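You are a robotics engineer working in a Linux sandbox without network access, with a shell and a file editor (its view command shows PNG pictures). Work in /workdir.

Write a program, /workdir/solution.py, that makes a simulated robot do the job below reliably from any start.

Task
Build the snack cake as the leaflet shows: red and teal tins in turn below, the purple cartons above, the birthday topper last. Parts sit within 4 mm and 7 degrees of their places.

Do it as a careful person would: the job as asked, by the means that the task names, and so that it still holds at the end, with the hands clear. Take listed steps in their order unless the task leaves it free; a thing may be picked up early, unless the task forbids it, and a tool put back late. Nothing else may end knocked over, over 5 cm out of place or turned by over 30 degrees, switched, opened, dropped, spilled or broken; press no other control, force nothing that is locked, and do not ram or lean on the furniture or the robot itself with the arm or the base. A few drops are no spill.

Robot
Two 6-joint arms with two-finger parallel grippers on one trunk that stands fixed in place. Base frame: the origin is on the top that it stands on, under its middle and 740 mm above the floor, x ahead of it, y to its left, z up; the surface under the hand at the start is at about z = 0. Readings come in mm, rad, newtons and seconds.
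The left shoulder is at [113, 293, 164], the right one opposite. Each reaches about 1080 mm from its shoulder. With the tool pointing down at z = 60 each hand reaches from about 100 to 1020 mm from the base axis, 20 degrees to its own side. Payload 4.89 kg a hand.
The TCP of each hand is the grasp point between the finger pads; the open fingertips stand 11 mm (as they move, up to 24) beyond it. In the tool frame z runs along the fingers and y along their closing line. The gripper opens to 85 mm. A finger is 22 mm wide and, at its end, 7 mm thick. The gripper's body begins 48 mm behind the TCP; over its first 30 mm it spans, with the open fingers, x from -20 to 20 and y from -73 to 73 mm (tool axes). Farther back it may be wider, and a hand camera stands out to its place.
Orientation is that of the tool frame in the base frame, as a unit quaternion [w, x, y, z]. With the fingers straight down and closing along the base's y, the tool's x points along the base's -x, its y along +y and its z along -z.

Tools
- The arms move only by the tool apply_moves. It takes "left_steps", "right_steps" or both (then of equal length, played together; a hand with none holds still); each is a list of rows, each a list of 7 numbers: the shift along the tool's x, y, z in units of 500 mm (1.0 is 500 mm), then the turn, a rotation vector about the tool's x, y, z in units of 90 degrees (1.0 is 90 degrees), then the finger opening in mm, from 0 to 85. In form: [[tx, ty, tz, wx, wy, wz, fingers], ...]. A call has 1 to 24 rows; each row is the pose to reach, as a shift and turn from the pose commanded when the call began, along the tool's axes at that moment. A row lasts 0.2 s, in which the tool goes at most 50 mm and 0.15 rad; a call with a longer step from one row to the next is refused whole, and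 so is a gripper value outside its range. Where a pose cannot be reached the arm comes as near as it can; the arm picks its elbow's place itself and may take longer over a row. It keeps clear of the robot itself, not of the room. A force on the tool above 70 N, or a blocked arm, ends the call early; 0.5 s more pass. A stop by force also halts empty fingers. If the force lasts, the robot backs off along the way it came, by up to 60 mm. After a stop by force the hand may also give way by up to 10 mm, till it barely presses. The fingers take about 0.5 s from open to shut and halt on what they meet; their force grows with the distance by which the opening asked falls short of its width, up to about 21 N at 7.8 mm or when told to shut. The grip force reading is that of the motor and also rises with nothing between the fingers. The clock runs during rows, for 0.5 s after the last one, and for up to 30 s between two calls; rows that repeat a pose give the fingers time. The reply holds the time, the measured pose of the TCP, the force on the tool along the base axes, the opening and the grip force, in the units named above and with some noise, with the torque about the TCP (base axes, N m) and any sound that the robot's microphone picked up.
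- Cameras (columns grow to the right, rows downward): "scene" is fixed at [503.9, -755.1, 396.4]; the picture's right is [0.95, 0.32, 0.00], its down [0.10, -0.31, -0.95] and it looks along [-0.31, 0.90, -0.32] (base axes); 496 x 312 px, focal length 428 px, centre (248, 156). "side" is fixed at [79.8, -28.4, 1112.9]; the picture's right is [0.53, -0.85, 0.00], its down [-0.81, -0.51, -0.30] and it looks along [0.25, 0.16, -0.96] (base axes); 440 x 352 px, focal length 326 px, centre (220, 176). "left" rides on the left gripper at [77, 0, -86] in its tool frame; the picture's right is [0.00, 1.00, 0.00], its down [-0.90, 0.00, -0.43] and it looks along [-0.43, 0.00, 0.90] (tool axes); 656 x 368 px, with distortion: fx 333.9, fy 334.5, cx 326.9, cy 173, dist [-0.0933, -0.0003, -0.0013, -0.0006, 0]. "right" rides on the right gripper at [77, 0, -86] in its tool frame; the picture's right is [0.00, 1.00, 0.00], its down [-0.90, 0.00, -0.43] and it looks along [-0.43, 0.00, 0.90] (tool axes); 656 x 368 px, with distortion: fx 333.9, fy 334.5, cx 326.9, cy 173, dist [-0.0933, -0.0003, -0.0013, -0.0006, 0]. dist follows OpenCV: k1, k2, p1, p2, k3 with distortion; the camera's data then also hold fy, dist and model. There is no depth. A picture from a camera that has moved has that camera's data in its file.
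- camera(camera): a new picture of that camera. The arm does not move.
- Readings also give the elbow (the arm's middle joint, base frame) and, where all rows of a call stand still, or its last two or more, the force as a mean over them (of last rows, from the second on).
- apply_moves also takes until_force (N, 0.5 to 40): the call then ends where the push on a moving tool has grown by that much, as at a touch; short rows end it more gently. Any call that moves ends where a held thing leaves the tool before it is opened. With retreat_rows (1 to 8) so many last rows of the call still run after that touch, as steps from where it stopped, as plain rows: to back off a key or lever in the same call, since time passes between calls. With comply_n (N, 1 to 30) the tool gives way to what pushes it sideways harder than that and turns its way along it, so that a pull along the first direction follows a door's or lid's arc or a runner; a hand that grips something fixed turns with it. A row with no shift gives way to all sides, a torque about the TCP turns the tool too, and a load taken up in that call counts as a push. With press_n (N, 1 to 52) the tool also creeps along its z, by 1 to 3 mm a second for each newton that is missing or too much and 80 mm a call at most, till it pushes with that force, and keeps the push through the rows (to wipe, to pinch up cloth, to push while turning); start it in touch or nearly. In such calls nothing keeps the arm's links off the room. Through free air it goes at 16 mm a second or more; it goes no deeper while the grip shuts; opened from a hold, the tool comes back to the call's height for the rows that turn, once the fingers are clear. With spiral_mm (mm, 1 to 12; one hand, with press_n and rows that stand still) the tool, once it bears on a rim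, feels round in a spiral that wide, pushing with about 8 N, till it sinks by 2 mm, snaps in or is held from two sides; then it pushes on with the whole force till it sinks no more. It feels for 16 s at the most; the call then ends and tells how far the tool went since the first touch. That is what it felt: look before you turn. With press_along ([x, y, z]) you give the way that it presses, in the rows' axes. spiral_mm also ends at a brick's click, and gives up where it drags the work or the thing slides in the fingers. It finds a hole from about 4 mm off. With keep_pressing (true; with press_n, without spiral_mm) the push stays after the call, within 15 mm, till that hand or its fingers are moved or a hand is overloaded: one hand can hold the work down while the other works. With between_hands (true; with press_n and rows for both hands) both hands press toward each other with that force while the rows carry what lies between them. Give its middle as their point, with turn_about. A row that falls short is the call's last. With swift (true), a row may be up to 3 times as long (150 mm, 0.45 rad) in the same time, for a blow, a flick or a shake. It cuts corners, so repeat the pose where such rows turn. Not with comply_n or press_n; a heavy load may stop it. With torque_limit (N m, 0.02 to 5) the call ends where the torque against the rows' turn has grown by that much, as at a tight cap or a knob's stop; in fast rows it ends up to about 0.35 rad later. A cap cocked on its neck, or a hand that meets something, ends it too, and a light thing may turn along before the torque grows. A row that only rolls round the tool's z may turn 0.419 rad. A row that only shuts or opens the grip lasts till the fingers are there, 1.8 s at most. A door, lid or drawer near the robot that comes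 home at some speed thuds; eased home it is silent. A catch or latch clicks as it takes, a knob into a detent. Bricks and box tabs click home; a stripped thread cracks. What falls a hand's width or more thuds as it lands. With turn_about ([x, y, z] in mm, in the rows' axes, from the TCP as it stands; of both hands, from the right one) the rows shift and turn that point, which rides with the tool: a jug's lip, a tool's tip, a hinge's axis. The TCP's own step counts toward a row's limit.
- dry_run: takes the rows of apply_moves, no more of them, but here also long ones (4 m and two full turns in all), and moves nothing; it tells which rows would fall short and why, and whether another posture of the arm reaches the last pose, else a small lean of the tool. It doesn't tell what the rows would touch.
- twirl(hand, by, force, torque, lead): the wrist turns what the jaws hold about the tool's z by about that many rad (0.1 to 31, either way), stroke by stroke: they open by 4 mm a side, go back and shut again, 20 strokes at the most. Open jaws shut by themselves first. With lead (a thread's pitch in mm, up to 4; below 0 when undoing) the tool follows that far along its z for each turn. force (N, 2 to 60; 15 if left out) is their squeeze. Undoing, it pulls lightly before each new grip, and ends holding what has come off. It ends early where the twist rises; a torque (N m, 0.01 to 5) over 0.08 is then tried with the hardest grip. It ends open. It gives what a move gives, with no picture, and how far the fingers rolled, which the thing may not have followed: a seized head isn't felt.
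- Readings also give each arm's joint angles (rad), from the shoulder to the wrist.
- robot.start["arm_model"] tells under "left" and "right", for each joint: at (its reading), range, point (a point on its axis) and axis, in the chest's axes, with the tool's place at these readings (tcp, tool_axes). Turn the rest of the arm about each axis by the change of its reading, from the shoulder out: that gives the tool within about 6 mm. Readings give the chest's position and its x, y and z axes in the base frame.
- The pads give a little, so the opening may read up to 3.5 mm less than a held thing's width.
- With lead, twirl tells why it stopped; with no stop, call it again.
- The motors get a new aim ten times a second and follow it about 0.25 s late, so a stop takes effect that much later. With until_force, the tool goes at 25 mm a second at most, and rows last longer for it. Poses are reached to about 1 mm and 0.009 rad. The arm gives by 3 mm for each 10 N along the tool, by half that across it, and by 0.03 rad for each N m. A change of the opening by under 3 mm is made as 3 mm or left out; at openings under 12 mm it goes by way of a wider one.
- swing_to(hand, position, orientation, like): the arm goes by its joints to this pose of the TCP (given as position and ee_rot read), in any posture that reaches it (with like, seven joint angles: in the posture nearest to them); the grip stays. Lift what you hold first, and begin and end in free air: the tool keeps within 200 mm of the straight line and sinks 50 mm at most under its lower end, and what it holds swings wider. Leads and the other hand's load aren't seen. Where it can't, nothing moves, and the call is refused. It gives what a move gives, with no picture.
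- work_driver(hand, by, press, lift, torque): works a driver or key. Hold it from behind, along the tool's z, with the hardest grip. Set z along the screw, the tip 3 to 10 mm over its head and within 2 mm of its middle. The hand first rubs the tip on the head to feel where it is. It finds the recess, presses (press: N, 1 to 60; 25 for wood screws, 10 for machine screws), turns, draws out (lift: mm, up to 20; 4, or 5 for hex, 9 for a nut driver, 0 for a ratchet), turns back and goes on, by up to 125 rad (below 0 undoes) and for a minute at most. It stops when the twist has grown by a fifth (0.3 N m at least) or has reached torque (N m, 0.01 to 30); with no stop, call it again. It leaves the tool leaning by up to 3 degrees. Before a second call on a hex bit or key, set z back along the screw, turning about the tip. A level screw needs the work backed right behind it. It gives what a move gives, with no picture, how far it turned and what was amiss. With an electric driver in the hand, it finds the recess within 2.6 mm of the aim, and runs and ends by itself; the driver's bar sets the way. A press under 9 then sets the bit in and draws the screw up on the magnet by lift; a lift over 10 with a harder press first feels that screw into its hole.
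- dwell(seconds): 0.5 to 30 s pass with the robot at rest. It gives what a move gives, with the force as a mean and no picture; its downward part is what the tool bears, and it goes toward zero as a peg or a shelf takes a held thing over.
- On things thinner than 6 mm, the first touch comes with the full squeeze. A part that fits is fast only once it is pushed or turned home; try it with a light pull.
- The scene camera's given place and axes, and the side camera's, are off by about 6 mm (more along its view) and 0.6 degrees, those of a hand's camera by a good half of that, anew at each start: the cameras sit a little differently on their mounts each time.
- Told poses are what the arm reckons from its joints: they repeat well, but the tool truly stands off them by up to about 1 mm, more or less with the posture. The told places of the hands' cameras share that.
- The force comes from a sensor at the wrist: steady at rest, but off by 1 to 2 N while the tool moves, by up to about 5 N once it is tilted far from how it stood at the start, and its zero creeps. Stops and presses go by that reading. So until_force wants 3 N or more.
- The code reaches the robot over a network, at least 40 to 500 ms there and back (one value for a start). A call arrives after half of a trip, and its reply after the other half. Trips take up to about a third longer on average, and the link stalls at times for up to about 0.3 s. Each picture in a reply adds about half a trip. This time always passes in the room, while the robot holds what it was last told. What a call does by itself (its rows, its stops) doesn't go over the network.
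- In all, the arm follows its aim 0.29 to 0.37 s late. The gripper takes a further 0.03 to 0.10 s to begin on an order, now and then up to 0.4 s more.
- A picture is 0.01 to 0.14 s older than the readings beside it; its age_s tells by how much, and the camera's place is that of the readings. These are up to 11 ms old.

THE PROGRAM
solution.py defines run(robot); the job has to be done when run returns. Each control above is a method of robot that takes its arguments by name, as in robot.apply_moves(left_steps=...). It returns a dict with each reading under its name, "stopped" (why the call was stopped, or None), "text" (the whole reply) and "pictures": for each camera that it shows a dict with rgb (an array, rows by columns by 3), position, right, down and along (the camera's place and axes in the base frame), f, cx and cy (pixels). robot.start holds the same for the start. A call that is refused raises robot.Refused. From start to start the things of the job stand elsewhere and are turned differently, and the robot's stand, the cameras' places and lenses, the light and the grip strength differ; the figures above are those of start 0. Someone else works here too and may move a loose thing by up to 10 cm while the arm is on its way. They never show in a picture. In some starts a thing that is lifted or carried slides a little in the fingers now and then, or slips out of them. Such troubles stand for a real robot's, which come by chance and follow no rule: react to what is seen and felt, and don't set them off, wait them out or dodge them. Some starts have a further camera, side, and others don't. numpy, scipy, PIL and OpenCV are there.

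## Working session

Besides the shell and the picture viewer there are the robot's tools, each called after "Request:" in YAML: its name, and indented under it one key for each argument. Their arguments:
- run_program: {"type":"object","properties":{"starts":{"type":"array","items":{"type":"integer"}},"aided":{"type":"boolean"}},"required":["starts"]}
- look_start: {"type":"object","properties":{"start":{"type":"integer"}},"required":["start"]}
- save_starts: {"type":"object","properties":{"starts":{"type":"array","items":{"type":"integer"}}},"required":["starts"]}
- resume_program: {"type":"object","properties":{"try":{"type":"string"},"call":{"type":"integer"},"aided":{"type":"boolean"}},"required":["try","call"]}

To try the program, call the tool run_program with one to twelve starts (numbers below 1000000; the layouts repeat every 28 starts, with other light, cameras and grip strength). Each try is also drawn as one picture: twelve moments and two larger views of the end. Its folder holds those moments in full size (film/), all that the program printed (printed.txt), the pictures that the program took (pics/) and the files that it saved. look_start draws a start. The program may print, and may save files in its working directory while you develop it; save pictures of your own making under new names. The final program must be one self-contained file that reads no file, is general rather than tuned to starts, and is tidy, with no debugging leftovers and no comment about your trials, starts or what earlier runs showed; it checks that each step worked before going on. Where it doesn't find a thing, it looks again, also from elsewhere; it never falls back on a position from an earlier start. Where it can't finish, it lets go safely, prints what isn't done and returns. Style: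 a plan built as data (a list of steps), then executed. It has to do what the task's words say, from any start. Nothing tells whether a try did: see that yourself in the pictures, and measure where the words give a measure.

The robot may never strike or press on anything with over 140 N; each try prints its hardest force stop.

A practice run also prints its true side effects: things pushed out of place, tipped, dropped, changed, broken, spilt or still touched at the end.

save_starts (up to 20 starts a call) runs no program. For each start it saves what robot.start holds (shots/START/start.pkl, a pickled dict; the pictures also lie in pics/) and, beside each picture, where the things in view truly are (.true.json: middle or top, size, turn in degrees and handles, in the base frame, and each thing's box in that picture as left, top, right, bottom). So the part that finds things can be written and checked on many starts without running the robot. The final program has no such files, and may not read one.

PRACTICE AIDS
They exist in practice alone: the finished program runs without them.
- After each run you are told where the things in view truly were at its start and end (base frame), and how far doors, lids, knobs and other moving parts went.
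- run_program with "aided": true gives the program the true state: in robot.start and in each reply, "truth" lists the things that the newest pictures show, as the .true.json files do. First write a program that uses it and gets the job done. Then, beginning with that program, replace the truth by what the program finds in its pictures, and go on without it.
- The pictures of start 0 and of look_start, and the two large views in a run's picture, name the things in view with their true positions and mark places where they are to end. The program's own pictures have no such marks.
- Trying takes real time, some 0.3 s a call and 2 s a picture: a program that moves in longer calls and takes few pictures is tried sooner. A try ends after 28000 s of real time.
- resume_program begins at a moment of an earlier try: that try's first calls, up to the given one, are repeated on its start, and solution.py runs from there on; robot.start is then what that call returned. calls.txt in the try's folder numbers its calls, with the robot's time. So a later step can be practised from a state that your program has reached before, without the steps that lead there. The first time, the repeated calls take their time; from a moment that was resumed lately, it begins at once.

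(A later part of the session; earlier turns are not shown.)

```bash
cd /workdir; cut -c1-220 runs/033_start0/log.txt | head -150
```

```text
#0 #1 #2 #3 #4 #5 #6 #7
find leaflet 1.16 [518.28 -12.98   0.08] 0.00
find board 1.68 [363.11  65.61   0.97] 0.00
find middle tier 1.17 [ 389.31 -203.09    0.35] 0.00
find top tier 1.66 [  96.54 -114.55    0.18] 0.00
find red tin 1.52 [348.4  268.84  -0.02] 0.00
find teal tin 1.25 [226.46 305.49  -0.04] 0.00
find red tin 1.49 [426.95 239.12   0.02] 0.00
find teal tin 1.21 [341.02 473.56  -0.09] 0.00
find red tin 1.34 [189.47 410.07  -0.02] 0.00
find teal tin 1.14 [314.27 395.36  -0.04] 0.00
find topper 1.38 [526.48 317.74   4.98] 0.00
find carton 1.37 [143.79  12.67   0.01] 0.00
find carton 1.36 [ 118.08 -201.31    0.02] 0.00
find carton 1.41 [ 111.22 -280.38    0.  ] 0.00
find carton 1.33 [238.85 227.87  -0.05] 0.00
find pillar 1.42 [430.3  534.25   0.01] 0.00 #8 #9 #10 #11
mount left 0.96/5027 [-1.4 3.7 2.5 126.1 74.5 240.6] #12 #13 #14 #15
mount right 0.96/7056 [1.4 0.8 8.8 -297.9 160.4 -22.9]
== pillar True left 2.62 0.00 121.90 #16
  see teal tin 0.00/0 [0.0 0.0 0.0 0.0 0.0 0.0]
  see pillar 0.82/104 [1.8 -3.1 0.1 0.0 0.0 -0.4] #17
  see teal tin 0.00/0 [0.0 0.0 0.0 0.0 0.0 0.0]
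  see pillar 0.51/144 [-0.3 -0.2 0.5 0.0 0.0 0.3]
gap 30.00 19.9 #18
  load 0.92/195 [0.4 -0.1 6.5 0.0 -0.9 0.1]
  cake 0.98/710 [-0.7 -1.1 0.4 0.0 0.0 0.0] #19
  load 0.69/180 [-0.5 0.0 0.8 -0.0 0.5 -0.0]
  cake 0.97/882 [0.3 0.2 -0.1 0.0 0.0 -0.0]
  aim [-0.1 -0.0 -1.0 0.1 -0.1 -0.1]
  touch True 0.08 [-0.3 -0.4  0.8] [ 0.03 -0.04  0.01] #20
  placed 0.87/151 [-2.3 -2.7 0.1 -1.0 1.0 0.3]
== red tin True left 2.29 0.00 158.70 #21
  see red tin 0.89/55 [-4.7 -2.3 0.0 0.0 0.0 0.0]
  see red tin 0.70/220 [-5.7 -1.5 0.3 0.0 0.0 0.0]
  see topper 0.84/68 [0.6 -0.9 0.2 0.0 0.0 -1.3] #22
  see red tin 0.74/148 [-0.1 -0.4 -0.1 0.0 0.0 0.0]
  see red tin 0.72/374 [-0.1 0.3 0.5 0.0 0.0 -0.0]
  see topper 0.45/22 [8.3 -1.1 0.1 0.0 0.0 4.7]
touch 41.70 0.9
gap 40.50 5.9 #23
  load 0.71/275 [0.9 0.1 -1.1 -0.2 0.0 0.0]
  cake 0.91/1104 [-0.3 -0.3 -0.2 0.0 0.0 0.0] #24
  load 0.80/270 [-0.0 -0.0 0.0 -0.1 0.0 -0.0]
  cake 0.90/1460 [0.3 -0.1 -0.1 0.0 0.0 0.0]
  aim [0.2 0.4 0.0 0.1 0.2 0.3]
  touch True 0.16 [0.1 0.2 0.7] [0.   0.04 0.01] #25
  placed 0.85/197 [-1.1 0.4 -0.5 0.6 0.5 -0.0]
== teal tin True left 3.10 0.00 199.50 #26
  see teal tin 0.63/216 [-1.7 3.4 -0.2 0.0 0.0 0.1]
  see teal tin 0.62/63 [2.3 -1.5 -0.0 0.0 0.0 0.0] #27
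  see teal tin 0.79/368 [-0.2 -0.3 0.7 0.0 0.0 -0.0]
  see teal tin 0.35/210 [0.1 -0.3 0.1 0.0 0.0 0.0]
touch 41.70 0.9
gap 41.10 5.6 #28
  load 0.74/261 [-1.1 -0.1 -0.2 0.4 0.1 0.0]
  cake 0.92/1124 [-0.6 -0.1 -0.1 0.0 0.0 -0.0] #29
  load 0.65/273 [-0.3 0.1 0.3 -0.1 -0.4 -0.0]
  cake 0.96/690 [0.4 -0.1 0.3 0.0 0.0 -0.1]
  aim [0.1 -0.6 -0.3 -0.4 -0.1 -0.3]
  touch True 10.53 [0.4 0.4 0.6] [ 0.05 -0.04  0.  ] #30
  load 0.74/263 [0.1 -0.0 -0.2 0.1 0.6 0.0]
  cake 0.92/1107 [-0.3 0.1 -0.1 0.0 0.0 0.1] #31
  load 0.61/269 [0.0 0.0 -0.2 -0.1 -0.4 -0.0]
  cake 0.97/669 [0.3 0.2 0.2 0.0 0.0 -0.1]
  aim [0.1 0.4 -0.3 -0.0 -0.0 0.0]
  touch True 10.34 [ 0.3 -0.2  0.1] [0.07 0.02 0.  ]
  spiral stopped in row 3 (left hand): it sank and bears again, or is held from two sides; the commanded pose is now the measured one -1.86 [ 0.3 -0.2  1.1] 0.1, 164.0]
chest axes: [[1.0, 0.0, 0.0], [0.0, 1.0, 0.0], [0.0, 0.0, 1.0]]
stopped in row 3 (left hand): it sank and bears again, or is held from two sides; the commanded pose is now the measured one #32
  placed 0.72/199 [-3.0 -2.0 0.5 -1.1 1.6 0.1]
== teal tin True left 3.08 0.00 255.70 #33
  see red tin 0.85/140 [0.5 0.4 0.3 0.0 0.0 0.0]
  see teal tin 0.00/0 [0.0 0.0 0.0 0.0 0.0 0.0]
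  see red tin 0.81/123 [-1.7 3.4 0.2 0.0 0.0 -0.0]
  see teal tin 0.64/215 [-0.0 0.5 -0.3 0.0 0.0 0.0] #34
  see red tin 0.66/82 [-0.0 -0.1 0.4 0.0 0.0 0.0]
  see teal tin 0.00/0 [0.0 0.0 0.0 0.0 0.0 0.0]
  see red tin 0.85/80 [-0.2 0.2 0.4 0.0 0.0 -0.0]
  see teal tin 0.81/368 [-0.1 -0.0 0.7 0.0 0.0 -0.0]
touch 41.70 0.2
touch 41.10 1.8
gap 40.50 6.2 #35
  load 0.77/269 [-0.5 0.0 -0.4 -0.1 -0.2 -0.0]
  cake 0.87/982 [-0.2 -0.5 -0.3 0.0 0.0 -0.1] #36
  load 0.40/234 [3.4 0.1 -3.3 0.0 4.4 0.0]
  cake 0.80/1086 [-0.1 0.2 0.1 0.0 0.0 0.1]
  aim [-0.5 -0.2 -0.1 -0.1 0.2 0.1]
  touch True 14.37 [ 0.2 -0.1  0.4] [0.01 0.07 0.  ] #37
  load 0.72/260 [-3.4 -0.0 2.9 -0.0 -4.2 0.0]
  cake 0.87/1040 [-0.2 0.1 -0.2 0.0 0.0 -0.0] #38
  load 0.52/242 [-1.4 0.0 5.2 0.1 1.6 -0.0]
  cake 0.81/1215 [0.4 -0.2 0.5 0.0 0.0 0.1]
  aim [-0.5 -0.5 -0.1 -0.2 -0.0 -0.1]
  touch False -3.63 [ 0.2  0.1 -0.2] [-0.01  0.03  0.  ] #39
  placed 0.62/186 [0.1 -0.7 -1.2 -0.6 0.3 0.0]
== red tin True left 2.84 0.00 309.50 #40
  see red tin 0.74/216 [-0.1 0.4 -0.2 0.0 0.0 0.0]
  see teal tin 0.00/0 [0.0 0.0 0.0 0.0 0.0 0.0]
  see carton 0.54/54 [2.5 0.7 -0.0 0.0 0.0 -3.4] #41
  see red tin 0.67/355 [-0.1 0.1 0.3 0.0 0.0 -0.0]
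  see teal tin 0.00/0 [0.0 0.0 0.0 0.0 0.0 0.0]
  see carton 0.76/67 [-0.4 -1.0 0.0 0.0 0.0 3.8]
touch 41.70 0.7
gap 40.50 5.9 #42
  load 0.71/259 [-0.1 -0.2 -0.5 -0.4 -0.5 -0.0]
  cake 0.82/880 [-0.2 0.3 -0.5 0.0 0.0 -0.1] #43
  load 0.76/266 [0.2 -0.0 -0.3 -0.1 -0.2 -0.0]
  cake 0.90/503 [0.0 0.1 0.3 0.0 0.0 -0.0]
  aim [-0.3 0.2 0.0 -0.1 0.0 -0.1]
  touch True 0.07 [-0.2 -0.2  0.4] [0.06 0.02 0.01] #44
  placed 0.83/201 [-0.4 -0.6 0.1 0.0 0.2 0.0]
== red tin True left 16.78 45.00 346.80 #45
  see teal tin 0.76/155 [-2.3 2.3 -0.1 0.0 0.0 -0.0]
  see red tin 0.96/168 [0.8 -0.7 0.3 0.0 0.0 -0.0] #46
  see teal tin 0.73/15 [0.5 -0.6 0.0 0.0 0.0 0.0]
  see red tin 1.00/94 [0.2 0.4 -0.2 0.0 0.0 -0.0]
touch 41.70 1.4
gap 40.80 5.9 #47
  load 1.00/46 [-1.0 -0.2 -0.6 -0.0 1.8 -0.0]
  cake 0.70/948 [0.4 -0.1 -0.6 0.0 0.0 0.1] #48
  load 1.00/43 [0.1 -0.1 0.1 -0.0 1.4 -0.0]
  cake 0.72/1353 [-0.2 -0.0 0.5 0.0 0.0 -0.1]
  aim [0.1 0.2 -0.6 0.0 -0.1 -0.3]
  touch True 9.88 [ 0.6 -0.9  1.2] [0.22 0.12 0.05] #49
  load 1.00/47 [0.3 0.1 0.3 0.0 1.0 0.0]
  cake 0.69/1028 [0.2 -0.2 -0.4 0.0 0.0 0.1] #50
  load 1.00/47 [0.1 -0.0 -0.1 -0.0 0.6 -0.0]
  cake 0.69/1343 [-0.3 0.5 0.5 0.0 0.0 -0.0]
  aim [-0.1 -0.1 -0.3 -0.2 0.0 0.2]
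  touch True 10.03 [ 0.6 -0.7  1.2] [0.16 0.08 0.06]
  spiral stopped in row 3 (left hand): it sank and bears again, or is held from two sides; the commanded pose is now the measured one -0.25 [ 1.2 -0.7  1.6] 0.1, 164.0]
chest axes: [[1.0, 0.0, 0.0], [0.0, 1.0, 0.0], [0.0, 0.0, 1.0]]
stopped in row 3 (left hand): it sank and bears again, or is held from two sides; the commanded pose is now the measured one #51
  placed 0.30/211 [0.5 -4.4 1.1 0.8 -2.3 0.0]
TROUBLE the red tin does not sit right
== teal tin True left 9.37 15.00 417.60 #52
  see teal tin 0.52/199 [0.5 1.1 -0.3 0.0 0.0 0.0]
  see carton 0.00/0 [0.0 0.0 0.0 0.0 0.0 0.0] #53
  see teal tin 0.45/326 [-0.5 -0.1 0.4 0.0 0.0 0.0]
  see carton 1.00/7 [1.1 0.5 -0.0 0.0 0.0 -0.1]
touch 41.70 1.5
gap 40.80 6.1 #54
  load 0.60/247 [0.1 0.1 -0.3 0.2 0.4 0.2]
  cake 0.66/1134 [-0.7 0.1 0.5 0.0 0.0 0.3] #55
  load 0.54/220 [1.9 0.1 -2.2 -0.1 3.5 -0.1]
  cake 0.79/424 [0.4 0.1 -0.1 0.0 0.0 -0.0]
  aim [-0.3 0.1 0.4 0.0 0.1 -0.2]
  touch True 12.23 [0.3 0.  0.4] [0.02 0.   0.03] #56
  load 0.39/257 [-1.5 -0.1 1.6 0.1 -2.7 0.1]
```

```bash
cd /workdir; cut -c1-220 runs/033_start3/log.txt | head -120; ls runs/033_start3
```

```text
#0 #1 #2 #3 #4 #5 #6 #7
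find leaflet 1.50 [519.71  35.73   0.05] 0.00
find board 1.73 [304.58 119.46   1.16] 0.00
find middle tier 1.63 [ 321.33 -132.5     0.43] 0.00
find top tier 1.54 [ 411.03 -288.54    0.05] 0.00
find red tin 1.58 [449.69 162.12  -0.03] 0.00
find teal tin 1.44 [594.8  344.72  -0.02] 0.00
find red tin 1.57 [499.74 346.29  -0.03] 0.00
find teal tin 1.25 [269.66 296.08  -0.03] 0.00
find red tin 1.41 [192.25 337.82  -0.03] 0.00
find teal tin 1.19 [293.09 462.38  -0.02] 0.00
find topper 1.44 [379.14 389.95   5.  ] 0.00
find carton 1.49 [ 206.68 -242.91    0.01] 0.00
find carton 1.48 [247.89 -16.16  -0.01] 0.00
find carton 1.40 [449.65 236.    -0.02] 0.00
find carton 1.27 [196.5  -89.13  -0.01] 0.00
find pillar 1.46 [425.1  310.48  -0.  ] 0.00 #8 #9 #10 #11
mount left 0.94/6084 [-1.4 2.6 7.9 154.7 -120.3 -68.8] #12 #13 #14 #15
mount right 0.92/7050 [-0.6 0.1 3.4 17.2 -45.8 -143.2]
== pillar True left 2.85 0.00 125.70 #16
  see red tin 0.85/183 [-1.4 -1.9 0.2 0.0 0.0 -0.0]
  see topper 0.93/71 [2.1 -2.8 -0.0 0.0 0.0 1.4]
  see carton 0.60/106 [-1.2 -2.0 -0.1 0.0 0.0 -1.8]
  see pillar 0.79/102 [-2.5 -0.6 0.2 0.0 0.0 1.6] #17
  see red tin 0.30/20 [-0.2 0.6 0.0 0.0 0.0 0.0]
  see topper 0.92/60 [-0.1 0.6 -0.0 0.0 0.0 0.1]
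  see carton 0.62/139 [0.3 -0.1 -0.1 0.0 0.0 -0.2]
  see pillar 0.44/160 [-0.5 -0.1 0.6 0.0 0.0 -0.1]
gap 30.00 41.9 #18
  load 0.84/162 [0.0 0.1 -1.0 -0.1 -1.2 -0.2]
  cake 0.95/802 [-1.7 -0.7 0.6 0.0 0.0 -0.1] #19
  load 0.67/169 [-1.1 -0.0 1.9 -0.0 0.7 0.1]
  cake 0.91/920 [-0.0 -0.0 -0.4 0.0 0.0 0.0]
  aim [-0.3 0.7 -0.1 0.1 -0.0 0.0]
  touch True 17.86 [1.5 0.  0.6] [0.05 0.   0.  ] #20
  load 0.79/165 [2.8 -0.0 -4.5 0.0 -2.2 0.1]
  cake 0.95/803 [0.1 0.1 0.3 0.0 0.0 0.0] #21
  load 0.58/168 [-1.5 0.0 1.7 -0.3 -0.5 0.0]
  cake 0.90/938 [-0.2 -0.2 0.2 0.0 0.0 0.0]
  aim [0.4 -0.5 -0.3 -0.2 -0.1 0.2]
  touch True 22.31 [-0.5  0.3  1.1] [-0.01 -0.04  0.01]
  spiral stopped in row 3 (left hand): it sank and bears again, or is held from two sides; the commanded pose is now the measured one 1.82 [-0.2 -0.2  0.4] 0.2, 163.9]
chest axes: [[1.0, 0.0, 0.0], [0.0, 1.0, 0.0], [0.0, 0.0, 1.0]]
stopped in row 3 (left hand): it sank and bears again, or is held from two sides; the commanded pose is now the measured one #22
  placed 0.77/159 [-1.5 2.5 -0.6 1.0 1.3 -0.5]
== teal tin True left 2.14 0.00 173.10 #23
  see teal tin 0.51/225 [-3.3 -2.4 -0.2 0.0 0.0 -0.0]
  see red tin 0.55/80 [-1.6 -0.4 -0.0 0.0 0.0 -0.0] #24
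  see teal tin 0.65/388 [-0.5 0.4 1.0 0.0 0.0 -0.0]
  see red tin 0.46/191 [0.2 0.3 0.7 0.0 0.0 -0.0]
touch 41.60 2.0
gap 40.40 0.1
TROUBLE the fingers did not close on it
== teal tin True left 2.15 0.00 187.30 #25
  see teal tin 0.19/225 [1.8 2.6 0.0 0.0 0.0 0.0]
  see red tin 0.65/66 [0.5 0.1 0.0 0.0 0.0 -0.0] #26
  see teal tin 0.27/358 [-2.6 -3.2 0.0 0.0 0.0 -0.0]
  see red tin 0.42/192 [-0.0 0.3 0.6 0.0 0.0 -0.0]
touch 41.20 0.1
touch 41.20 0.0
touch 40.00 0.1
touch 40.00 0.0
touch 40.00 0.0
touch 39.20 0.1
gap 46.40 0.0
TROUBLE the fingers did not close on it
== teal tin True left 2.15 0.00 213.60 #27
  see teal tin 0.20/225 [1.7 2.6 0.0 0.0 0.0 0.0]
  see red tin 0.66/65 [-0.1 -0.0 0.0 0.0 0.0 -0.0] #28
  see teal tin 0.25/357 [-2.6 -3.3 -0.0 0.0 0.0 -0.0]
  see red tin 0.42/192 [-0.0 0.3 0.7 0.0 0.0 -0.0]
touch 41.20 0.0
touch 41.20 0.0
touch 40.00 0.1
touch 40.00 0.0
touch 40.00 0.0
touch 39.20 0.0
gap 46.00 0.0
TROUBLE the fingers did not close on it
== teal tin True left 2.15 0.00 239.50 #29
  see teal tin 0.19/225 [1.6 2.7 0.0 0.0 0.0 0.0]
  see red tin 0.64/64 [-0.1 0.1 0.0 0.0 0.0 -0.0] #30
  see teal tin 0.26/359 [-2.7 -3.5 0.0 0.0 0.0 -0.0]
  see red tin 0.41/191 [0.1 0.1 0.6 0.0 0.0 -0.0]
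touch 41.20 0.0
touch 41.20 0.1
touch 40.00 0.0
touch 40.00 0.1
touch 40.00 0.0
touch 39.20 0.1
gap 46.40 0.2
TROUBLE the fingers did not close on it
== teal tin True left 2.15 0.00 265.90 #31
  see teal tin 0.20/225 [1.7 2.7 0.0 0.0 0.0 0.0]
  see red tin 0.65/65 [-0.1 0.1 0.0 0.0 0.0 -0.0] #32
  see teal tin 0.16/356 [1.3 3.0 0.2 0.0 0.0 -0.0]
  see red tin 0.43/191 [0.0 0.3 0.5 0.0 0.0 -0.0]
touch 41.20 0.0
touch 41.20 0.1
touch 40.00 0.0
touch 40.00 0.1
touch 40.00 0.0
touch 39.20 0.0
gap 46.40 0.0
TROUBLE the fingers did not close on it
== teal tin True left 2.15 0.00 291.10 #33
  see teal tin 0.20/224 [2.0 2.7 0.0 0.0 0.0 0.0]
  see red tin 0.67/66 [0.3 0.1 0.0 0.0 0.0 -0.0] #34
  see teal tin 0.24/360 [-2.5 -3.5 0.0 0.0 0.0 -0.0]
  see red tin 0.43/191 [0.1 -0.2 0.6 0.0 0.0 -0.0]
touch 41.20 0.1
touch 41.20 0.1
touch 40.40 0.0
touch 40.40 0.0
touch 40.40 0.1
touch 39.20 0.0
gap 46.40 0.0
TROUBLE the fingers did not close on it
== teal tin True left 2.15 0.00 316.90 #35
  see teal tin 0.20/225 [1.5 3.0 0.0 0.0 0.0 -0.0]
calls.txt
film
film.png
log.txt
pics
printed.txt
solution.py
views.pkl
```

```bash
cd /workdir; cat dev/x_sq.py dev/x_sq2.py; ls runs | tr '\n' ' '; grep -n "" runs/033_start3/calls.txt | sed -n 60,110p | cut -c1-200
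```

```text
def _run(robot):
    b=Builder(robot,make_plan());cell=b.cell;cell.detect()
    tins=[t for t in cell.things if t.kind in(RED_TIN,TEAL_TIN)]
    def raw(arm,rows):
        t0=cell.reading['clock']
        cell.reading=robot.apply_moves(**{arm.side+'_steps':[[0,0,z/500,0,0,0,o] for z,o in rows]})
        return (round(cell.reading['clock']-t0,1),arm.gap,float(arm.read('grasp_force')),'STOP' if cell.reading['stopped'] else '')
    def goto(t,hold=0):
        k=t.kind;keep=k.holds;k.holds=keep[hold:hold+1]
        for g in grasps(cell.arms,t,shifted(t.pose,UP*130)):
            g.seat=shifted(t.pose,UP*130)
            if b.has_way(g): break
        k.holds=keep
        arm=g.arm;arm.fingers(g.width+SPARE_OPENING);arm.go(t.pose@g.tool);return arm
    cs=cell.all(CARTON)
    jobs=[(t,0,56,a) for t,a in zip(tins,(41,41,41.3,41.3,41.6,41.6))]+[(t,1,50,a) for t,a in zip(cs,(35,35.3,35.6,36))]
    for t,hold,O,A in jobs:
        arm=goto(t,hold);out=[];raw(arm,[(0,O)]);bad=0
        for n in range(30):
            r1=raw(arm,[(0,A)]);r2=raw(arm,[(0,A-3)]);r3=raw(arm,[(0,O)]);out.append((r1,r2,r3))
            bad+=bool(r1[3] or r2[3])
            if bad>1: break
        log('==',t.kind.name,A,len(out),' '.join(f"{a[1]}/{a[2]}{a[3]}>{b[1]}/{b[2]}{b[3]}" for a,b,c in out))
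def _run(robot):
    t=[0]
    def raw(rows,show=False):
        r=[[0,0,z/500,0,0,0,o] for z,o in rows]
        x=robot.apply_moves(left_steps=r,right_steps=r)
        s=f"{x['clock']-t[0]:.1f}:{x['left_finger_gap']}/{x['left_grasp_force']},{x['right_finger_gap']}/{x['right_grasp_force']}";t[0]=x['clock']
        if show: log(x['text'])
        return s
    raw([(0,56)]*2,True)
    for name,z in(('move',5),('still',0)):
        out=[]
        for n in range(90):
            out.append(raw([(z,40)])+' '+raw([(-z,56)]))
        log('==',name);[log(o) for o in out]
003_start1 004_start1 005_start1 006_start1 007_start9 008_start9 009_start1 010_start1 011_start1 012_start1 012_start29 013_start29 014_start57 015_start29 016_start29 017_start29 018_start29 019_start29 020_start29 021_start29 022_start1 023_start1 024_start1 025_start0 025_start58 025_start59 025_start60 025_start61 025_start62 025_start65 025_start66 025_start67 025_start69 025_start74 025_start82 026_start69 027_start12 027_start17 027_start2 027_start23 027_start3 027_start7 028_start12 028_start17 028_start2 028_start3 028_start7 029_start12 029_start3 029_start7 030_start20 031_start20 032_start48 033_start0 033_start3 60:60 155.7 s apply_moves
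61:61 169.3 s apply_moves
62:62 170.7 s apply_moves
63:63 173.1 s apply_moves
64:64 173.2 s camera
65:65 175.1 s apply_moves
66:66 178.4 s apply_moves
67:67 178.4 s camera
68:68 180.2 s apply_moves
69:69 183.7 s apply_moves
70:70 183.8 s camera
71:71 185.5 s apply_moves
72:72 187.3 s apply_moves
73:73 189.1 s apply_moves
74:74 191.4 s apply_moves
75:75 191.6 s camera
76:76 193.3 s apply_moves
77:77 196.9 s apply_moves
78:78 197.0 s camera
79:79 198.7 s apply_moves
80:80 200.1 s apply_moves
81:81 201.4 s apply_moves
82:82 202.8 s apply_moves
83:83 204.1 s apply_moves
84:84 205.5 s apply_moves
85:85 206.8 s apply_moves
86:86 208.2 s apply_moves
87:87 209.5 s apply_moves
88:88 210.9 s apply_moves
89:89 212.2 s apply_moves
90:90 213.6 s apply_moves
91:91 215.4 s apply_moves
92:92 217.7 s apply_moves
93:93 217.8 s camera
94:94 219.5 s apply_moves
95:95 223.1 s apply_moves
96:96 223.1 s camera
97:97 224.8 s apply_moves
98:98 226.0 s apply_moves
99:99 227.3 s apply_moves
100:100 228.7 s apply_moves
101:101 230.1 s apply_moves
102:102 231.4 s apply_moves
103:103 232.7 s apply_moves
104:104 234.1 s apply_moves
105:105 235.4 s apply_moves
106:106 236.8 s apply_moves
107:107 238.2 s apply_moves
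108:108 239.5 s apply_moves
109:109 241.4 s apply_moves
110:110 243.7 s apply_moves
```

View /workdir/runs/033_start0/film.png

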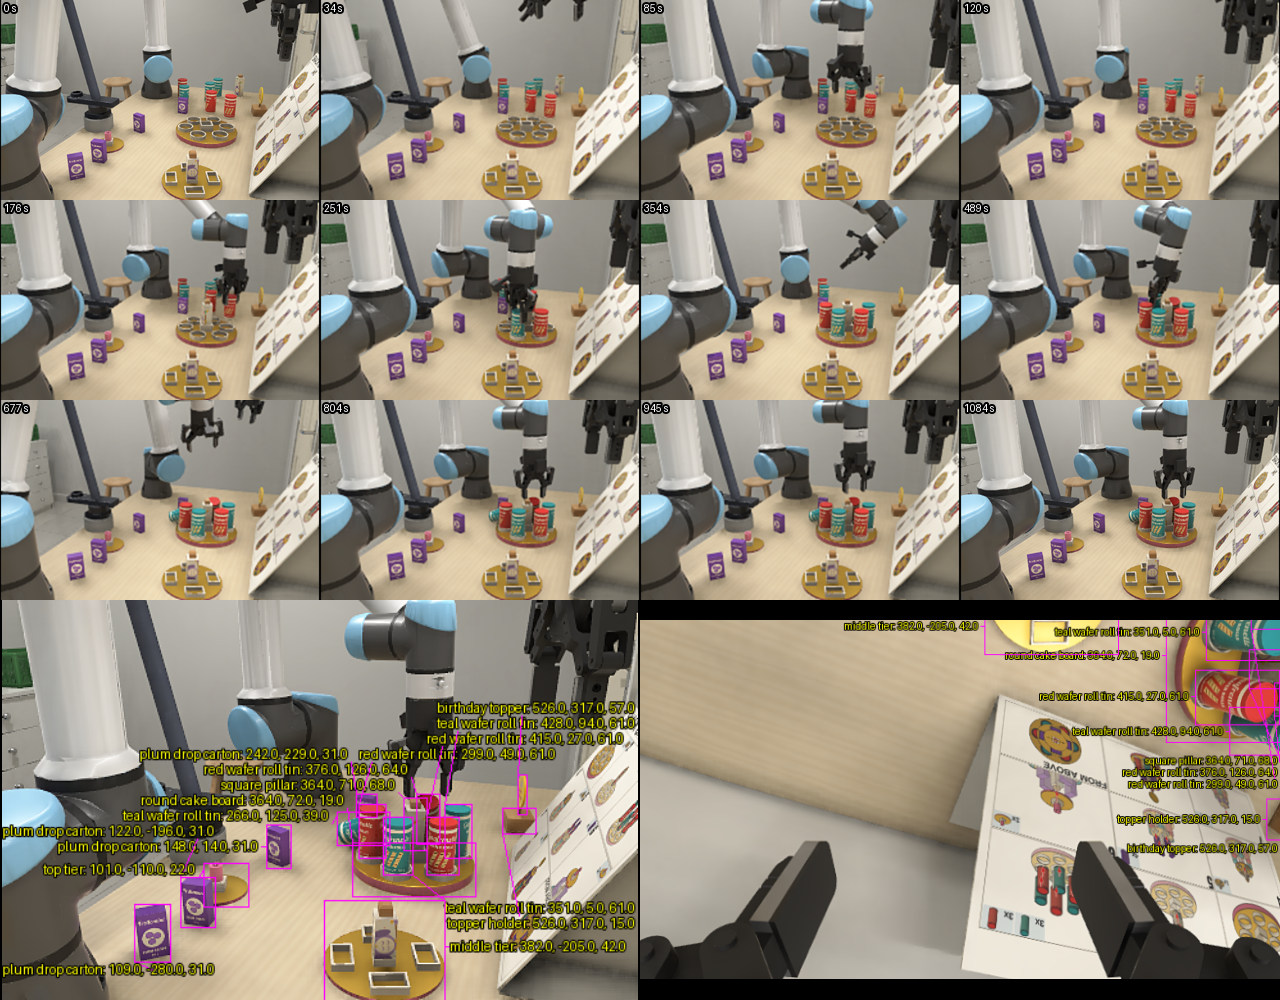

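```bash
cd /workdir; cut -c1-200 runs/033_start0/log.txt | sed -n 150,215p | grep -v "chest axes\|^stopped"; for r in 012_start1 012_start29 013_start29 014_start57 015_start29 016_start29 017_start29 018_start29 019_start29 020_start29 021_start29; do echo "--- $r"; wc -c runs/$r/log.txt; done
```

```text
  load 0.39/257 [-1.5 -0.1 1.6 0.1 -2.7 0.1]
  cake 0.74/931 [-0.3 -0.3 -0.7 0.0 0.0 0.1] #57
  load 0.53/242 [2.4 0.4 -2.8 -0.4 4.4 -0.2]
  cake 0.80/408 [0.2 0.4 0.5 0.0 0.0 -0.2]
  aim [0.8 0.1 -0.8 -0.0 -0.3 0.4]
  touch True 14.05 [-0.2 -0.1 -0.1] [ 0.05 -0.07  0.02]
  spiral stopped in row 3 (left hand): it sank and bears again, or is held from two sides; the commanded pose is now the measured one 8.85 [0.4 0.  0.1] 0.1, 164.0]
  load 0.32/223 [-0.5 -0.1 -1.7 -0.0 -7.8 -0.0]
  cake 0.74/1013 [-0.1 -0.5 -0.3 0.0 0.0 0.2] #59
  load 0.55/225 [2.4 0.4 -2.2 -0.3 4.1 -0.2]
  cake 0.79/410 [-0.0 0.2 0.1 0.0 0.0 -0.0]
  aim [0.5 0.1 -0.2 -0.2 -0.1 -0.1]
  touch True 13.18 [ 0.  -0.2  0.6] [ 0.02 -0.05  0.01]
  spiral stopped in row 3 (left hand): it sank and bears again, or is held from two sides; the commanded pose is now the measured one 2.87 [-0.8 -0.7  0. ] 0.1, 164.0]
  placed 0.09/219 [4.1 -0.5 0.7 1.6 0.2 -0.0]
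TROUBLE the teal tin did not stay in its place #61
find teal tin 1.00 None None #62
find teal tin 1.00 None None #63 #64
find teal tin 1.00 None None #65 #66 #67
find teal tin 1.00 None None #68 #69 #70 #71
find teal tin 1.00 None None #72 #73 #74 #75
find teal tin 1.00 None None
TROUBLE can't find the teal tin #76
find teal tin 1.00 None None #77
find teal tin 1.00 None None #78 #79
find teal tin 1.00 None None #80 #81 #82
find teal tin 1.00 None None #83 #84 #85 #86
find teal tin 1.00 None None #87 #88 #89 #90
find teal tin 1.09 [211.15 150.33  21.02] 90.00
== red tin False left 2.77 0.00 703.50 #91
  see red tin 0.17/151 [-2.3 6.8 -0.0 0.0 0.0 -2.2]
TROUBLE the left arm was stopped: stopped in row 5 (left hand): the force on the tool changed by as much as was asked; the commanded pose now lies on the row's line, as far along as the tool got
== red tin False left 2.77 0.00 720.20 #92
  see red tin 0.13/151 [-4.2 7.0 -0.0 0.0 0.0 -1.6]
TROUBLE the left arm was stopped: stopped in row 5 (left hand): the force on the tool changed by as much as was asked; the commanded pose now lies on the row's line, as far along as the tool got
== red tin False left 2.77 0.00 743.30 #93
  see red tin 0.10/179 [-5.7 6.0 -0.0 0.0 0.0 -4.7]
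TROUBLE the left arm was stopped: stopped in row 5 (left hand): the force on the tool changed by as much as was asked; the commanded pose now lies on the row's line, as far along as the tool got
== red tin False left 2.77 0.00 766.50 #94
  see red tin 0.11/171 [-4.4 5.8 0.0 0.0 0.0 -4.8]
TROUBLE the left arm was stopped: stopped in row 5 (left hand): the force on the tool changed by as much as was asked; the commanded pose now lies on the row's line, as far along as the tool got
== red tin False left 2.77 0.00 789.30 #95
  see red tin 0.09/155 [-4.7 6.7 -0.0 0.0 0.0 -3.7]
TROUBLE the left arm was stopped: stopped in row 5 (left hand): the force on the tool changed by as much as was asked; the commanded pose now lies on the row's line, as far along as the tool got
== red tin False left 2.77 0.00 812.30 #96
  see red tin 0.08/144 [-3.8 6.8 0.0 -0.0 0.0 0.4]
TROUBLE the left arm was stopped: stopped in row 5 (left hand): the force on the tool changed by as much as was asked; the commanded pose now lies on the row's line, as far along as the tool got
== red tin False left 2.77 0.00 835.60 #97
  see red tin 0.09/146 [-3.5 6.4 0.0 -0.0 0.0 -0.2]
TROUBLE the left arm was stopped: stopped in row 5 (left hand): the force on the tool changed by as much as was asked; the commanded pose now lies on the row's line, as far along as the tool got
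== red tin False left 2.77 0.00 858.10 #98
  see red tin 0.19/159 [-3.5 6.8 -0.0 0.0 0.0 -7.5]
TROUBLE the left arm was stopped: stopped in row 5 (left hand): the force on the tool changed by as much as was asked; the commanded pose now lies on the row's line, as far along as the tool got
== red tin False left 2.77 0.00 880.20 #99
  see red tin 0.19/163 [-2.7 6.8 -0.1 0.0 0.0 -5.0]
TROUBLE the left arm was stopped: stopped in row 5 (left hand): the force on the tool changed by as much as was asked; the commanded pose now lies on the row's line, as far along as the tool got
== red tin False left 2.77 0.00 902.10 #100
  see red tin 0.19/167 [-3.7 6.3 -0.1 0.0 0.0 -11.1]
TROUBLE the left arm was stopped: stopped in row 5 (left hand): the force on the tool changed by as much as was asked; the commanded pose now lies on the row's line, as far along as the tool got
== red tin False left 2.77 0.00 924.70 #101
  see red tin 0.17/165 [-4.0 7.2 -0.1 0.0 0.0 -7.0]
TROUBLE the left arm was stopped: stopped in row 5 (left hand): the force on the tool changed by as much as was asked; the commanded pose now lies on the row's line, as far along as the tool got
--- 012_start1
1393 runs/012_start1/log.txt
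--- 012_start29
1784 runs/012_start29/log.txt
--- 013_start29
8820 runs/013_start29/log.txt
--- 014_start57
3944 runs/014_start57/log.txt
--- 015_start29
--- 016_start29
--- 017_start29
--- 018_start29
--- 019_start29
--- 020_start29
--- 021_start29wc: runs/015_start29/log.txt: No such file or directory
wc: runs/016_start29/log.txt: No such file or directory
wc: runs/017_start29/log.txt: No such file or directory
wc: runs/018_start29/log.txt: No such file or directory
wc: runs/019_start29/log.txt: No such file or directory
wc: runs/020_start29/log.txt: No such file or directory
wc: runs/021_start29/log.txt: No such file or directory
```

```bash
cd /workdir; for r in 012_start1 012_start29 013_start29 014_start57 021_start29; do echo "--- $r"; cut -c1-420 runs/$r/log.txt | grep -v "^ *see\|^#" | head -12; done
```

```text
--- 012_start1
survey 16 0.00
== still2 2 1.4:41.3/3.4 2.3:39.1/0.1!1.2:39.1/0.0
== move 4 1.9:40.8/3.1 1.9:40.8/3.2 2.2:40.3/2.0 2.0:40.3/1.0!1.1:40.3/1.0
== moveramp 2 2.9:40.3/2.5 2.3:40.3/0.7!1.2:40.3/1.3
== still6 7 2.1:41.3/3.7 2.3:40.8/5.2 2.1:41.3/2.9 2.1:41.3/3.4 2.3:41.3/2.6 2.3:40.3/1.8!1.2:40.3/1.5 2.2:40.3/1.0!1.1:40.3/0.4
== stillramp 40 2.2:41.3/3.7 2.0:41.3/3.5 2.0:41.3/3.2 2.0:41.3/3.5 2.0:41.3/4.0 1.9:41.3/3.1 1.9:41.3/3.5 1.9:41.3/3.6 1.9:41.3/3.1 1.9:40.8/5.0 2.1:41.3/3.3 1.9:41.3/3.5 1.9:41.3/3.7 1.9:41.3/3.5 1.9:41.3/3.1 1.9:41.3/3.2 2.0:41.3/3.6 2.2:40.8/5.6 2.2:41.3/3.3 2.0:40.8/4.9 2.0:40.8/4.9 2.2:41.3/3.7 2.0:41.3/3.4 2.0:41.3/3.6 2.2:40.8/5.6 2.2:40.8/5.3 2.2:40.8/4.8 2.2:41.3/3.2 2.2:40.8/5.0 2.0:41.3/3.4 2.2:40.8/5.0 2
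== movebig 40 1.7:41.3/5.7 1.8:41.3/3.3 1.8:41.3/5.1 1.8:41.3/3.8 1.8:41.3/5.4 1.7:41.3/3.6 1.7:41.3/5.3 1.7:41.3/4.9 1.8:41.3/5.0 1.8:41.3/3.4 1.8:41.3/5.5 2.3:40.8/4.5 1.8:41.3/3.3 1.8:41.3/5.1 1.8:41.3/4.2 1.8:41.3/5.2 1.7:41.3/3.3 1.8:41.3/5.4 1.8:41.3/3.9 1.8:41.3/5.0 1.8:41.3/3.9 1.8:41.3/5.6 1.7:41.3/2.8 1.7:41.3/5.3 1.7:41.3/4.3 1.8:41.3/5.3 1.8:41.3/3.5 1.8:41.3/5.1 1.7:41.3/3.5 1.7:41.3/5.3 1.7:41.3/3.3 1.7
--- 012_start29
survey 16 0.00
== still2 4 1.4:41.2/5.4 1.4:41.2/4.2 1.4:41.2/4.4 2.0:40.0/0.0!1.2:40.0/0.0
== move 40 2.0:40.8/3.0 1.9:40.8/3.2 2.0:40.8/3.4 2.0:40.8/4.1 1.9:40.8/3.5 2.0:40.8/3.7 2.0:40.8/3.7 2.0:40.8/3.9 1.9:40.8/4.0 2.0:40.8/4.0 2.0:40.8/4.0 2.0:40.8/3.3 2.0:40.8/3.2 2.0:40.8/3.8 2.0:40.8/3.4 2.0:40.8/3.5 1.9:40.8/3.7 2.0:40.8/4.2 2.0:40.8/3.9 2.0:40.8/3.4 2.0:40.8/3.5 1.9:40.8/3.8 2.0:40.8/3.6 2.0:40.8/4.5 1.9:40.8/3.6 2.1:40.8/3.4 2.0:40.8/3.2 2.0:40.8/3.3 2.0:40.8/3.4 2.0:40.8/4.1 2.0:40.8/3.4 2.0:40
== moveramp 5 2.4:40.8/5.0 2.4:40.8/4.5 2.3:40.8/3.4 2.4:40.8/4.8 2.6:39.3/0.1!1.2:39.3/0.0
== still6 40 2.2:41.2/5.8 2.2:41.2/4.3 2.1:40.8/5.3 2.2:40.8/4.2 2.2:40.8/3.4 2.1:40.8/3.9 2.2:40.8/4.2 2.2:40.8/4.6 2.2:40.8/3.5 2.2:40.8/3.7 2.2:40.8/4.0 2.2:40.8/4.1 2.2:40.8/3.5 2.2:40.8/3.7 2.1:40.8/3.9 2.2:40.8/3.8 2.2:40.8/3.4 2.2:40.8/3.6 2.2:40.8/4.1 2.2:40.8/3.8 2.6:40.8/3.5 2.2:40.8/4.0 2.2:40.8/3.7 2.2:40.8/3.5 2.1:40.8/3.9 2.2:40.8/4.1 2.2:40.8/3.6 2.2:40.8/3.8 2.2:40.8/4.0 2.2:40.8/3.5 2.2:40.8/3.8 2.2:
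== stillramp 3 2.2:41.2/4.3 2.0:41.2/4.2 2.6:39.3/0.2!1.2:39.3/0.0
== movebig 34 1.8:41.2/6.3 1.8:41.2/5.3 2.5:41.2/4.4 1.8:41.2/4.1 1.8:41.2/4.0 1.8:41.2/4.1 1.8:41.2/3.9 1.8:41.2/4.1 1.8:41.2/3.5 1.8:41.2/4.2 1.7:41.2/3.9 1.8:41.2/4.1 1.8:41.2/4.2 1.8:41.2/3.9 1.8:41.2/3.7 1.8:41.2/4.4 1.8:41.2/4.1 1.7:41.2/4.4 1.7:41.2/3.9 1.8:41.2/3.8 1.8:41.2/4.7 1.8:41.2/4.1 1.8:41.2/4.2 1.8:41.2/4.7 1.8:41.2/4.2 1.8:41.2/3.6 1.9:41.2/4.2 1.8:41.2/4.1 1.8:41.2/3.8 1.8:41.2/4.0 1.8:41.2/3.9 1.8
--- 013_start29
clock: 1.4
left_position: [451.5, 536.3, 302.3]
left_ee_rot: [0.001, 0.0, 1.0, 0.0]
left_force: [-0.2, 0.2, 0.0]
left_mean force: [0.05, 0.07, -0.03]
left_moment: [-0.03, -0.02, 0.01]
left_finger_gap: 56.4
left_grasp_force: 0.3
left_joint angles: [-0.623, -0.251, 0.0, 1.902, 1.653, 1.569, -0.623]
left_elbow: [-20.9, 353.0, 576.1]
right_position: [558.5, -53.2, 337.6]
right_ee_rot: [0.0, 0.0, 1.0, 0.0]
--- 014_start57
survey 16 0.00
pillar 31 1.1:31.3/0.0 1.0:31.3/0.1 2.3:31.3/0.0 1.1:44.1/0.1
pillar 30 1.2:30.0/0.0 0.9:30.0/0.1 2.3:30.0/0.1 1.2:44.1/0.1
pillar 29.50 1.1:30.0/0.0 0.9:30.0/0.1 2.3:30.0/0.1 1.2:44.1/0.1
pillar 29 1.1:30.0/2.6 0.9:30.0/1.6 2.4:30.0/2.2 1.3:43.7/0.1
pillar 29 1.3:30.0/2.6 1.0:30.0/3.2 2.3:30.0/3.5 1.1:43.7/0.1
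pillar 28.50 1.4:30.0/17.4 0.9:30.0/17.1 2.3:30.0/17.6 1.2:44.1/0.1
pillar 28 1.1:30.0/17.7 0.9:30.0/17.4 2.3:30.0/17.6 1.2:44.1/0.1
pillar 27 1.3:30.0/18.1 0.9:30.0/17.9 2.4:30.0/17.8 1.1:44.1/0.0
pillar 26 1.3:30.0/17.5 1.0:30.0/17.7 2.3:30.0/17.2 1.1:44.1/0.1
== 56 41 21 1.1:41.6/0.8 1.2:41.6/1.2 1.1:41.2/2.4 1.2:41.6/0.8 1.1:41.6/0.6 1.1:41.2/1.5 1.1:41.6/1.3 1.1:41.6/0.3 1.2:41.2/1.4 1.1:41.6/1.1 1.2:41.6/0.4 1.1:41.2/1.7 1.1:41.6/1.1 1.1:41.6/0.9 1.1:41.2/2.2 1.1:41.6/0.4 1.2:41.6/0.5 1.1:41.2/1.2 1.2:41.6/0.8 1.1:41.6/0.4 <1.1:41.6/0.1[] 0.9:41.6/0.1 1.0:41.6/0.0>
== 56 40.50 50 1.2:41.2/1.2 1.1:41.6/0.9 1.1:41.2/2.1 1.2:41.2/0.7 1.1:41.2/1.8 1.1:41.2/1.8 1.2:41.2/1.7 1.1:41.6/1.0 1.2:41.2/1.6 1.1:41.2/1.0 1.1:41.2/1.6 1.2:41.2/0.8 1.1:41.2/2.0 1.2:41.2/1.3 1.2:41.2/2.1 1.1:41.2/0.4 1.2:41.2/2.5 1.1:41.2/0.9 1.1:41.2/2.2 1.1:41.6/1.2 1.1:41.2/1.1 1.2:41.2/1.4 1.1:41.2/2.3 1.1:41.2/1.1 1.1:41.2/1.8 1.2:41.2/1.1 1.1:41.2/1.8 1.1:41.2/0.9 1.1:41.2/2.4 1.1:41.6/0.4 1.2:41.2/1.5 1.
--- 021_start29cut: runs/021_start29/log.txt: No such file or directory
```

```bash
cd /workdir; for r in 015_start29 016_start29 017_start29 018_start29 019_start29 020_start29 021_start29; do echo "--- $r"; ls runs/$r | tr '\n' ' '; sed -n '/^def _\?run/,$p' runs/$r/solution.py | tail -14 | cut -c1-220; head -c 700 runs/$r/printed.txt; done
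```

```text
--- 015_start29
calls.txt film film.png printed.txt solution.py def run(robot):
    t=[robot.start['clock']]
    def raw(rows,**k):
        r=[[*(x/500 for x in (z if isinstance(z,tuple) else (0,0,z))),0,0,0,o] for z,o in rows]
        x=robot.apply_moves(left_steps=r,**k)
        print(f"{x['clock']-t[0]:.2f}:{x['left_finger_gap']}/{x['left_grasp_force']}",(x['stopped'] or '')[:50]);t[0]=x['clock']
    print(robot.start['clock'],robot.start['left_finger_gap'])
    raw([(0,39.5)]);raw([(0,39.5)]);raw([(0,39.5)]);raw([(0,45)]);raw([(0,37.5)])
13.6 56.0
2.00:40.0/0.1 stopped in row 1 (left hand): the held thing left 
1.00:40.0/0.0 
1.00:40.0/0.0 
1.20:44.9/0.1 
1.10:38.0/0.2 
--- 016_start29
calls.txt film film.png printed.txt solution.py def run(robot):
    t=[robot.start['clock']]
    def raw(rows,**k):
        r=[[*(x/500 for x in (z if isinstance(z,tuple) else (0,0,z))),0,0,0,o] for z,o in rows]
        x=robot.apply_moves(left_steps=r,**k)
        print(f"{x['clock']-t[0]:.2f}:{x['left_finger_gap']}/{x['left_grasp_force']}",(x['stopped'] or '')[:50]);t[0]=x['clock']
    print(robot.start['clock'],robot.start['left_finger_gap'])
    raw([(0,42.6)]);raw([(0,42.6)]);raw([(0,39.5)]);raw([(0,45)]);raw([(0,39.5)])
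13.6 56.0
1.20:42.8/0.1 
1.00:42.8/0.1 
1.90:39.6/0.1 stopped in row 1 (left hand): the held thing left 
1.20:44.9/0.1 
1.20:39.6/0.2 
--- 017_start29
calls.txt film film.png printed.txt solution.py def run(robot):
    t=[robot.start['clock']]
    def raw(rows,**k):
        r=[[*(x/500 for x in (z if isinstance(z,tuple) else (0,0,z))),0,0,0,o] for z,o in rows]
        x=robot.apply_moves(left_steps=r,**k)
        print(f"{x['clock']-t[0]:.2f}:{x['left_finger_gap']}/{x['left_grasp_force']}",(x['stopped'] or '')[:50]);t[0]=x['clock']
    print(robot.start['clock'],robot.start['left_finger_gap'])
    raw([((0,4,0),56),((0,7,0),56),((0,9,0),56),((0,9,0),56)]);raw([(0,39.5)]);raw([(0,39.5)]);raw([(0,45)]);raw([(0,39.5)])
13.6 56.0
1.60:56.0/0.1 
1.90:41.6/0.1 stopped in row 1 (left hand): the held thing left 
1.00:38.7/0.0 
1.10:44.9/0.1 
1.20:39.6/0.2 
--- 018_start29
calls.txt film film.png printed.txt solution.py def run(robot):
    t=[robot.start['clock']]
    def raw(rows,**k):
        r=[[*(x/500 for x in (z if isinstance(z,tuple) else (0,0,z))),0,0,0,o] for z,o in rows]
        x=robot.apply_moves(left_steps=r,**k)
        print(f"{x['clock']-t[0]:.2f}:{x['left_finger_gap']}/{x['left_grasp_force']}",(x['stopped'] or '')[:50]);t[0]=x['clock']
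    print(robot.start['clock'],robot.start['left_finger_gap'])
    for k in range(4): raw([(0,48)]);raw([(0,56)])
    raw([(0,40.5)]);raw([(0,40.5)]);raw([(0,45)]);raw([(0,39.5)])
13.6 56.0
1.20:48.0/0.1 
1.00:56.0/0.1 
1.30:48.0/0.0 
1.10:56.0/0.0 
1.20:48.0/0.0 
1.20:56.0/0.0 
1.20:48.0/0.0 
1.20:56.0/0.1 
1.10:41.6/1.5 
1.00:41.6/1.8 
1.70:45.2/0.1 
1.20:41.2/4.7 
--- 019_start29
calls.txt film film.png printed.txt solution.py def run(robot):
    t=[robot.start['clock']]
    def raw(rows,**k):
        r=[[*(x/500 for x in (z if isinstance(z,tuple) else (0,0,z))),0,0,0,o] for z,o in rows]
        x=robot.apply_moves(left_steps=r,**k)
        print(f"{x['clock']-t[0]:.2f}:{x['left_finger_gap']}/{x['left_grasp_force']}",(x['stopped'] or '')[:50]);t[0]=x['clock']
    print(robot.start['clock'],robot.start['left_finger_gap'])
    robot.dwell(seconds=9)
    raw([(0,39.5)]);raw([(0,39.5)]);raw([(0,45)]);raw([(0,39.5)])
13.6 56.0
11.60:41.6/0.1 stopped in row 1 (left hand): the held thing left 
1.00:38.7/0.0 
1.10:44.9/0.1 
1.20:39.6/0.2 
--- 020_start29
calls.txt film film.png printed.txt solution.py def run(robot):
    t=[robot.start['clock']]
    def raw(rows,**k):
        r=[[*(x/500 for x in (z if isinstance(z,tuple) else (0,0,z))),0,0,0,o] for z,o in rows]
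        x=robot.apply_moves(left_steps=r,**k)
        print(f"{x['clock']-t[0]:.2f}:{x['left_finger_gap']}/{x['left_grasp_force']}",(x['stopped'] or '')[:50]);t[0]=x['clock']
    print(robot.start['clock'],robot.start['left_finger_gap'])
    for k in range(4): raw([(0,48)]);raw([(0,56)])
    raw([(0,39.5)]);raw([(0,39.5)]);raw([(0,45)]);raw([(0,39.5)])
13.6 56.0
1.20:48.0/0.1 
1.00:56.0/0.1 
1.30:48.0/0.0 
1.10:56.0/0.0 
1.20:48.0/0.0 
1.20:56.0/0.0 
1.20:48.0/0.0 
1.20:56.0/0.1 
1.90:39.3/0.0 stopped in row 1 (left hand): the held thing left 
0.90:39.3/0.0 
1.20:45.6/0.0 
1.20:39.3/0.1 
--- 021_start29
calls.txt film film.png printed.txt solution.py def run(robot):
    t=[robot.start['clock']]
    def raw(rows,**k):
        r=[[*(x/500 for x in (z if isinstance(z,tuple) else (0,0,z))),0,0,0,o] for z,o in rows]
        x=robot.apply_moves(left_steps=r,**k)
        print(f"{x['clock']-t[0]:.2f}:{x['left_finger_gap']}/{x['left_grasp_force']}",(x['stopped'] or '')[:50]);t[0]=x['clock']
    print(robot.start['clock'],robot.start['left_finger_gap'])
    raw([(0,41.3)]);raw([(0,41.3)]);raw([(0,39.3)]);raw([(0,39.3)]);raw([(-10,39.3),(-20,39.3)]);raw([(10,39.3),(20,39.3)]);raw([(0,45)]);raw([(0,39.5)]);raw([(0,50)])
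13.6 56.0
1.20:42.0/0.1 
1.00:42.0/0.1 
1.10:40.8/6.0 
0.90:40.8/6.1 
1.20:40.8/6.4 
1.20:40.8/6.2 
1.00:45.6/0.0 
1.20:41.2/5.0 
1.10:49.7/0.0 
```

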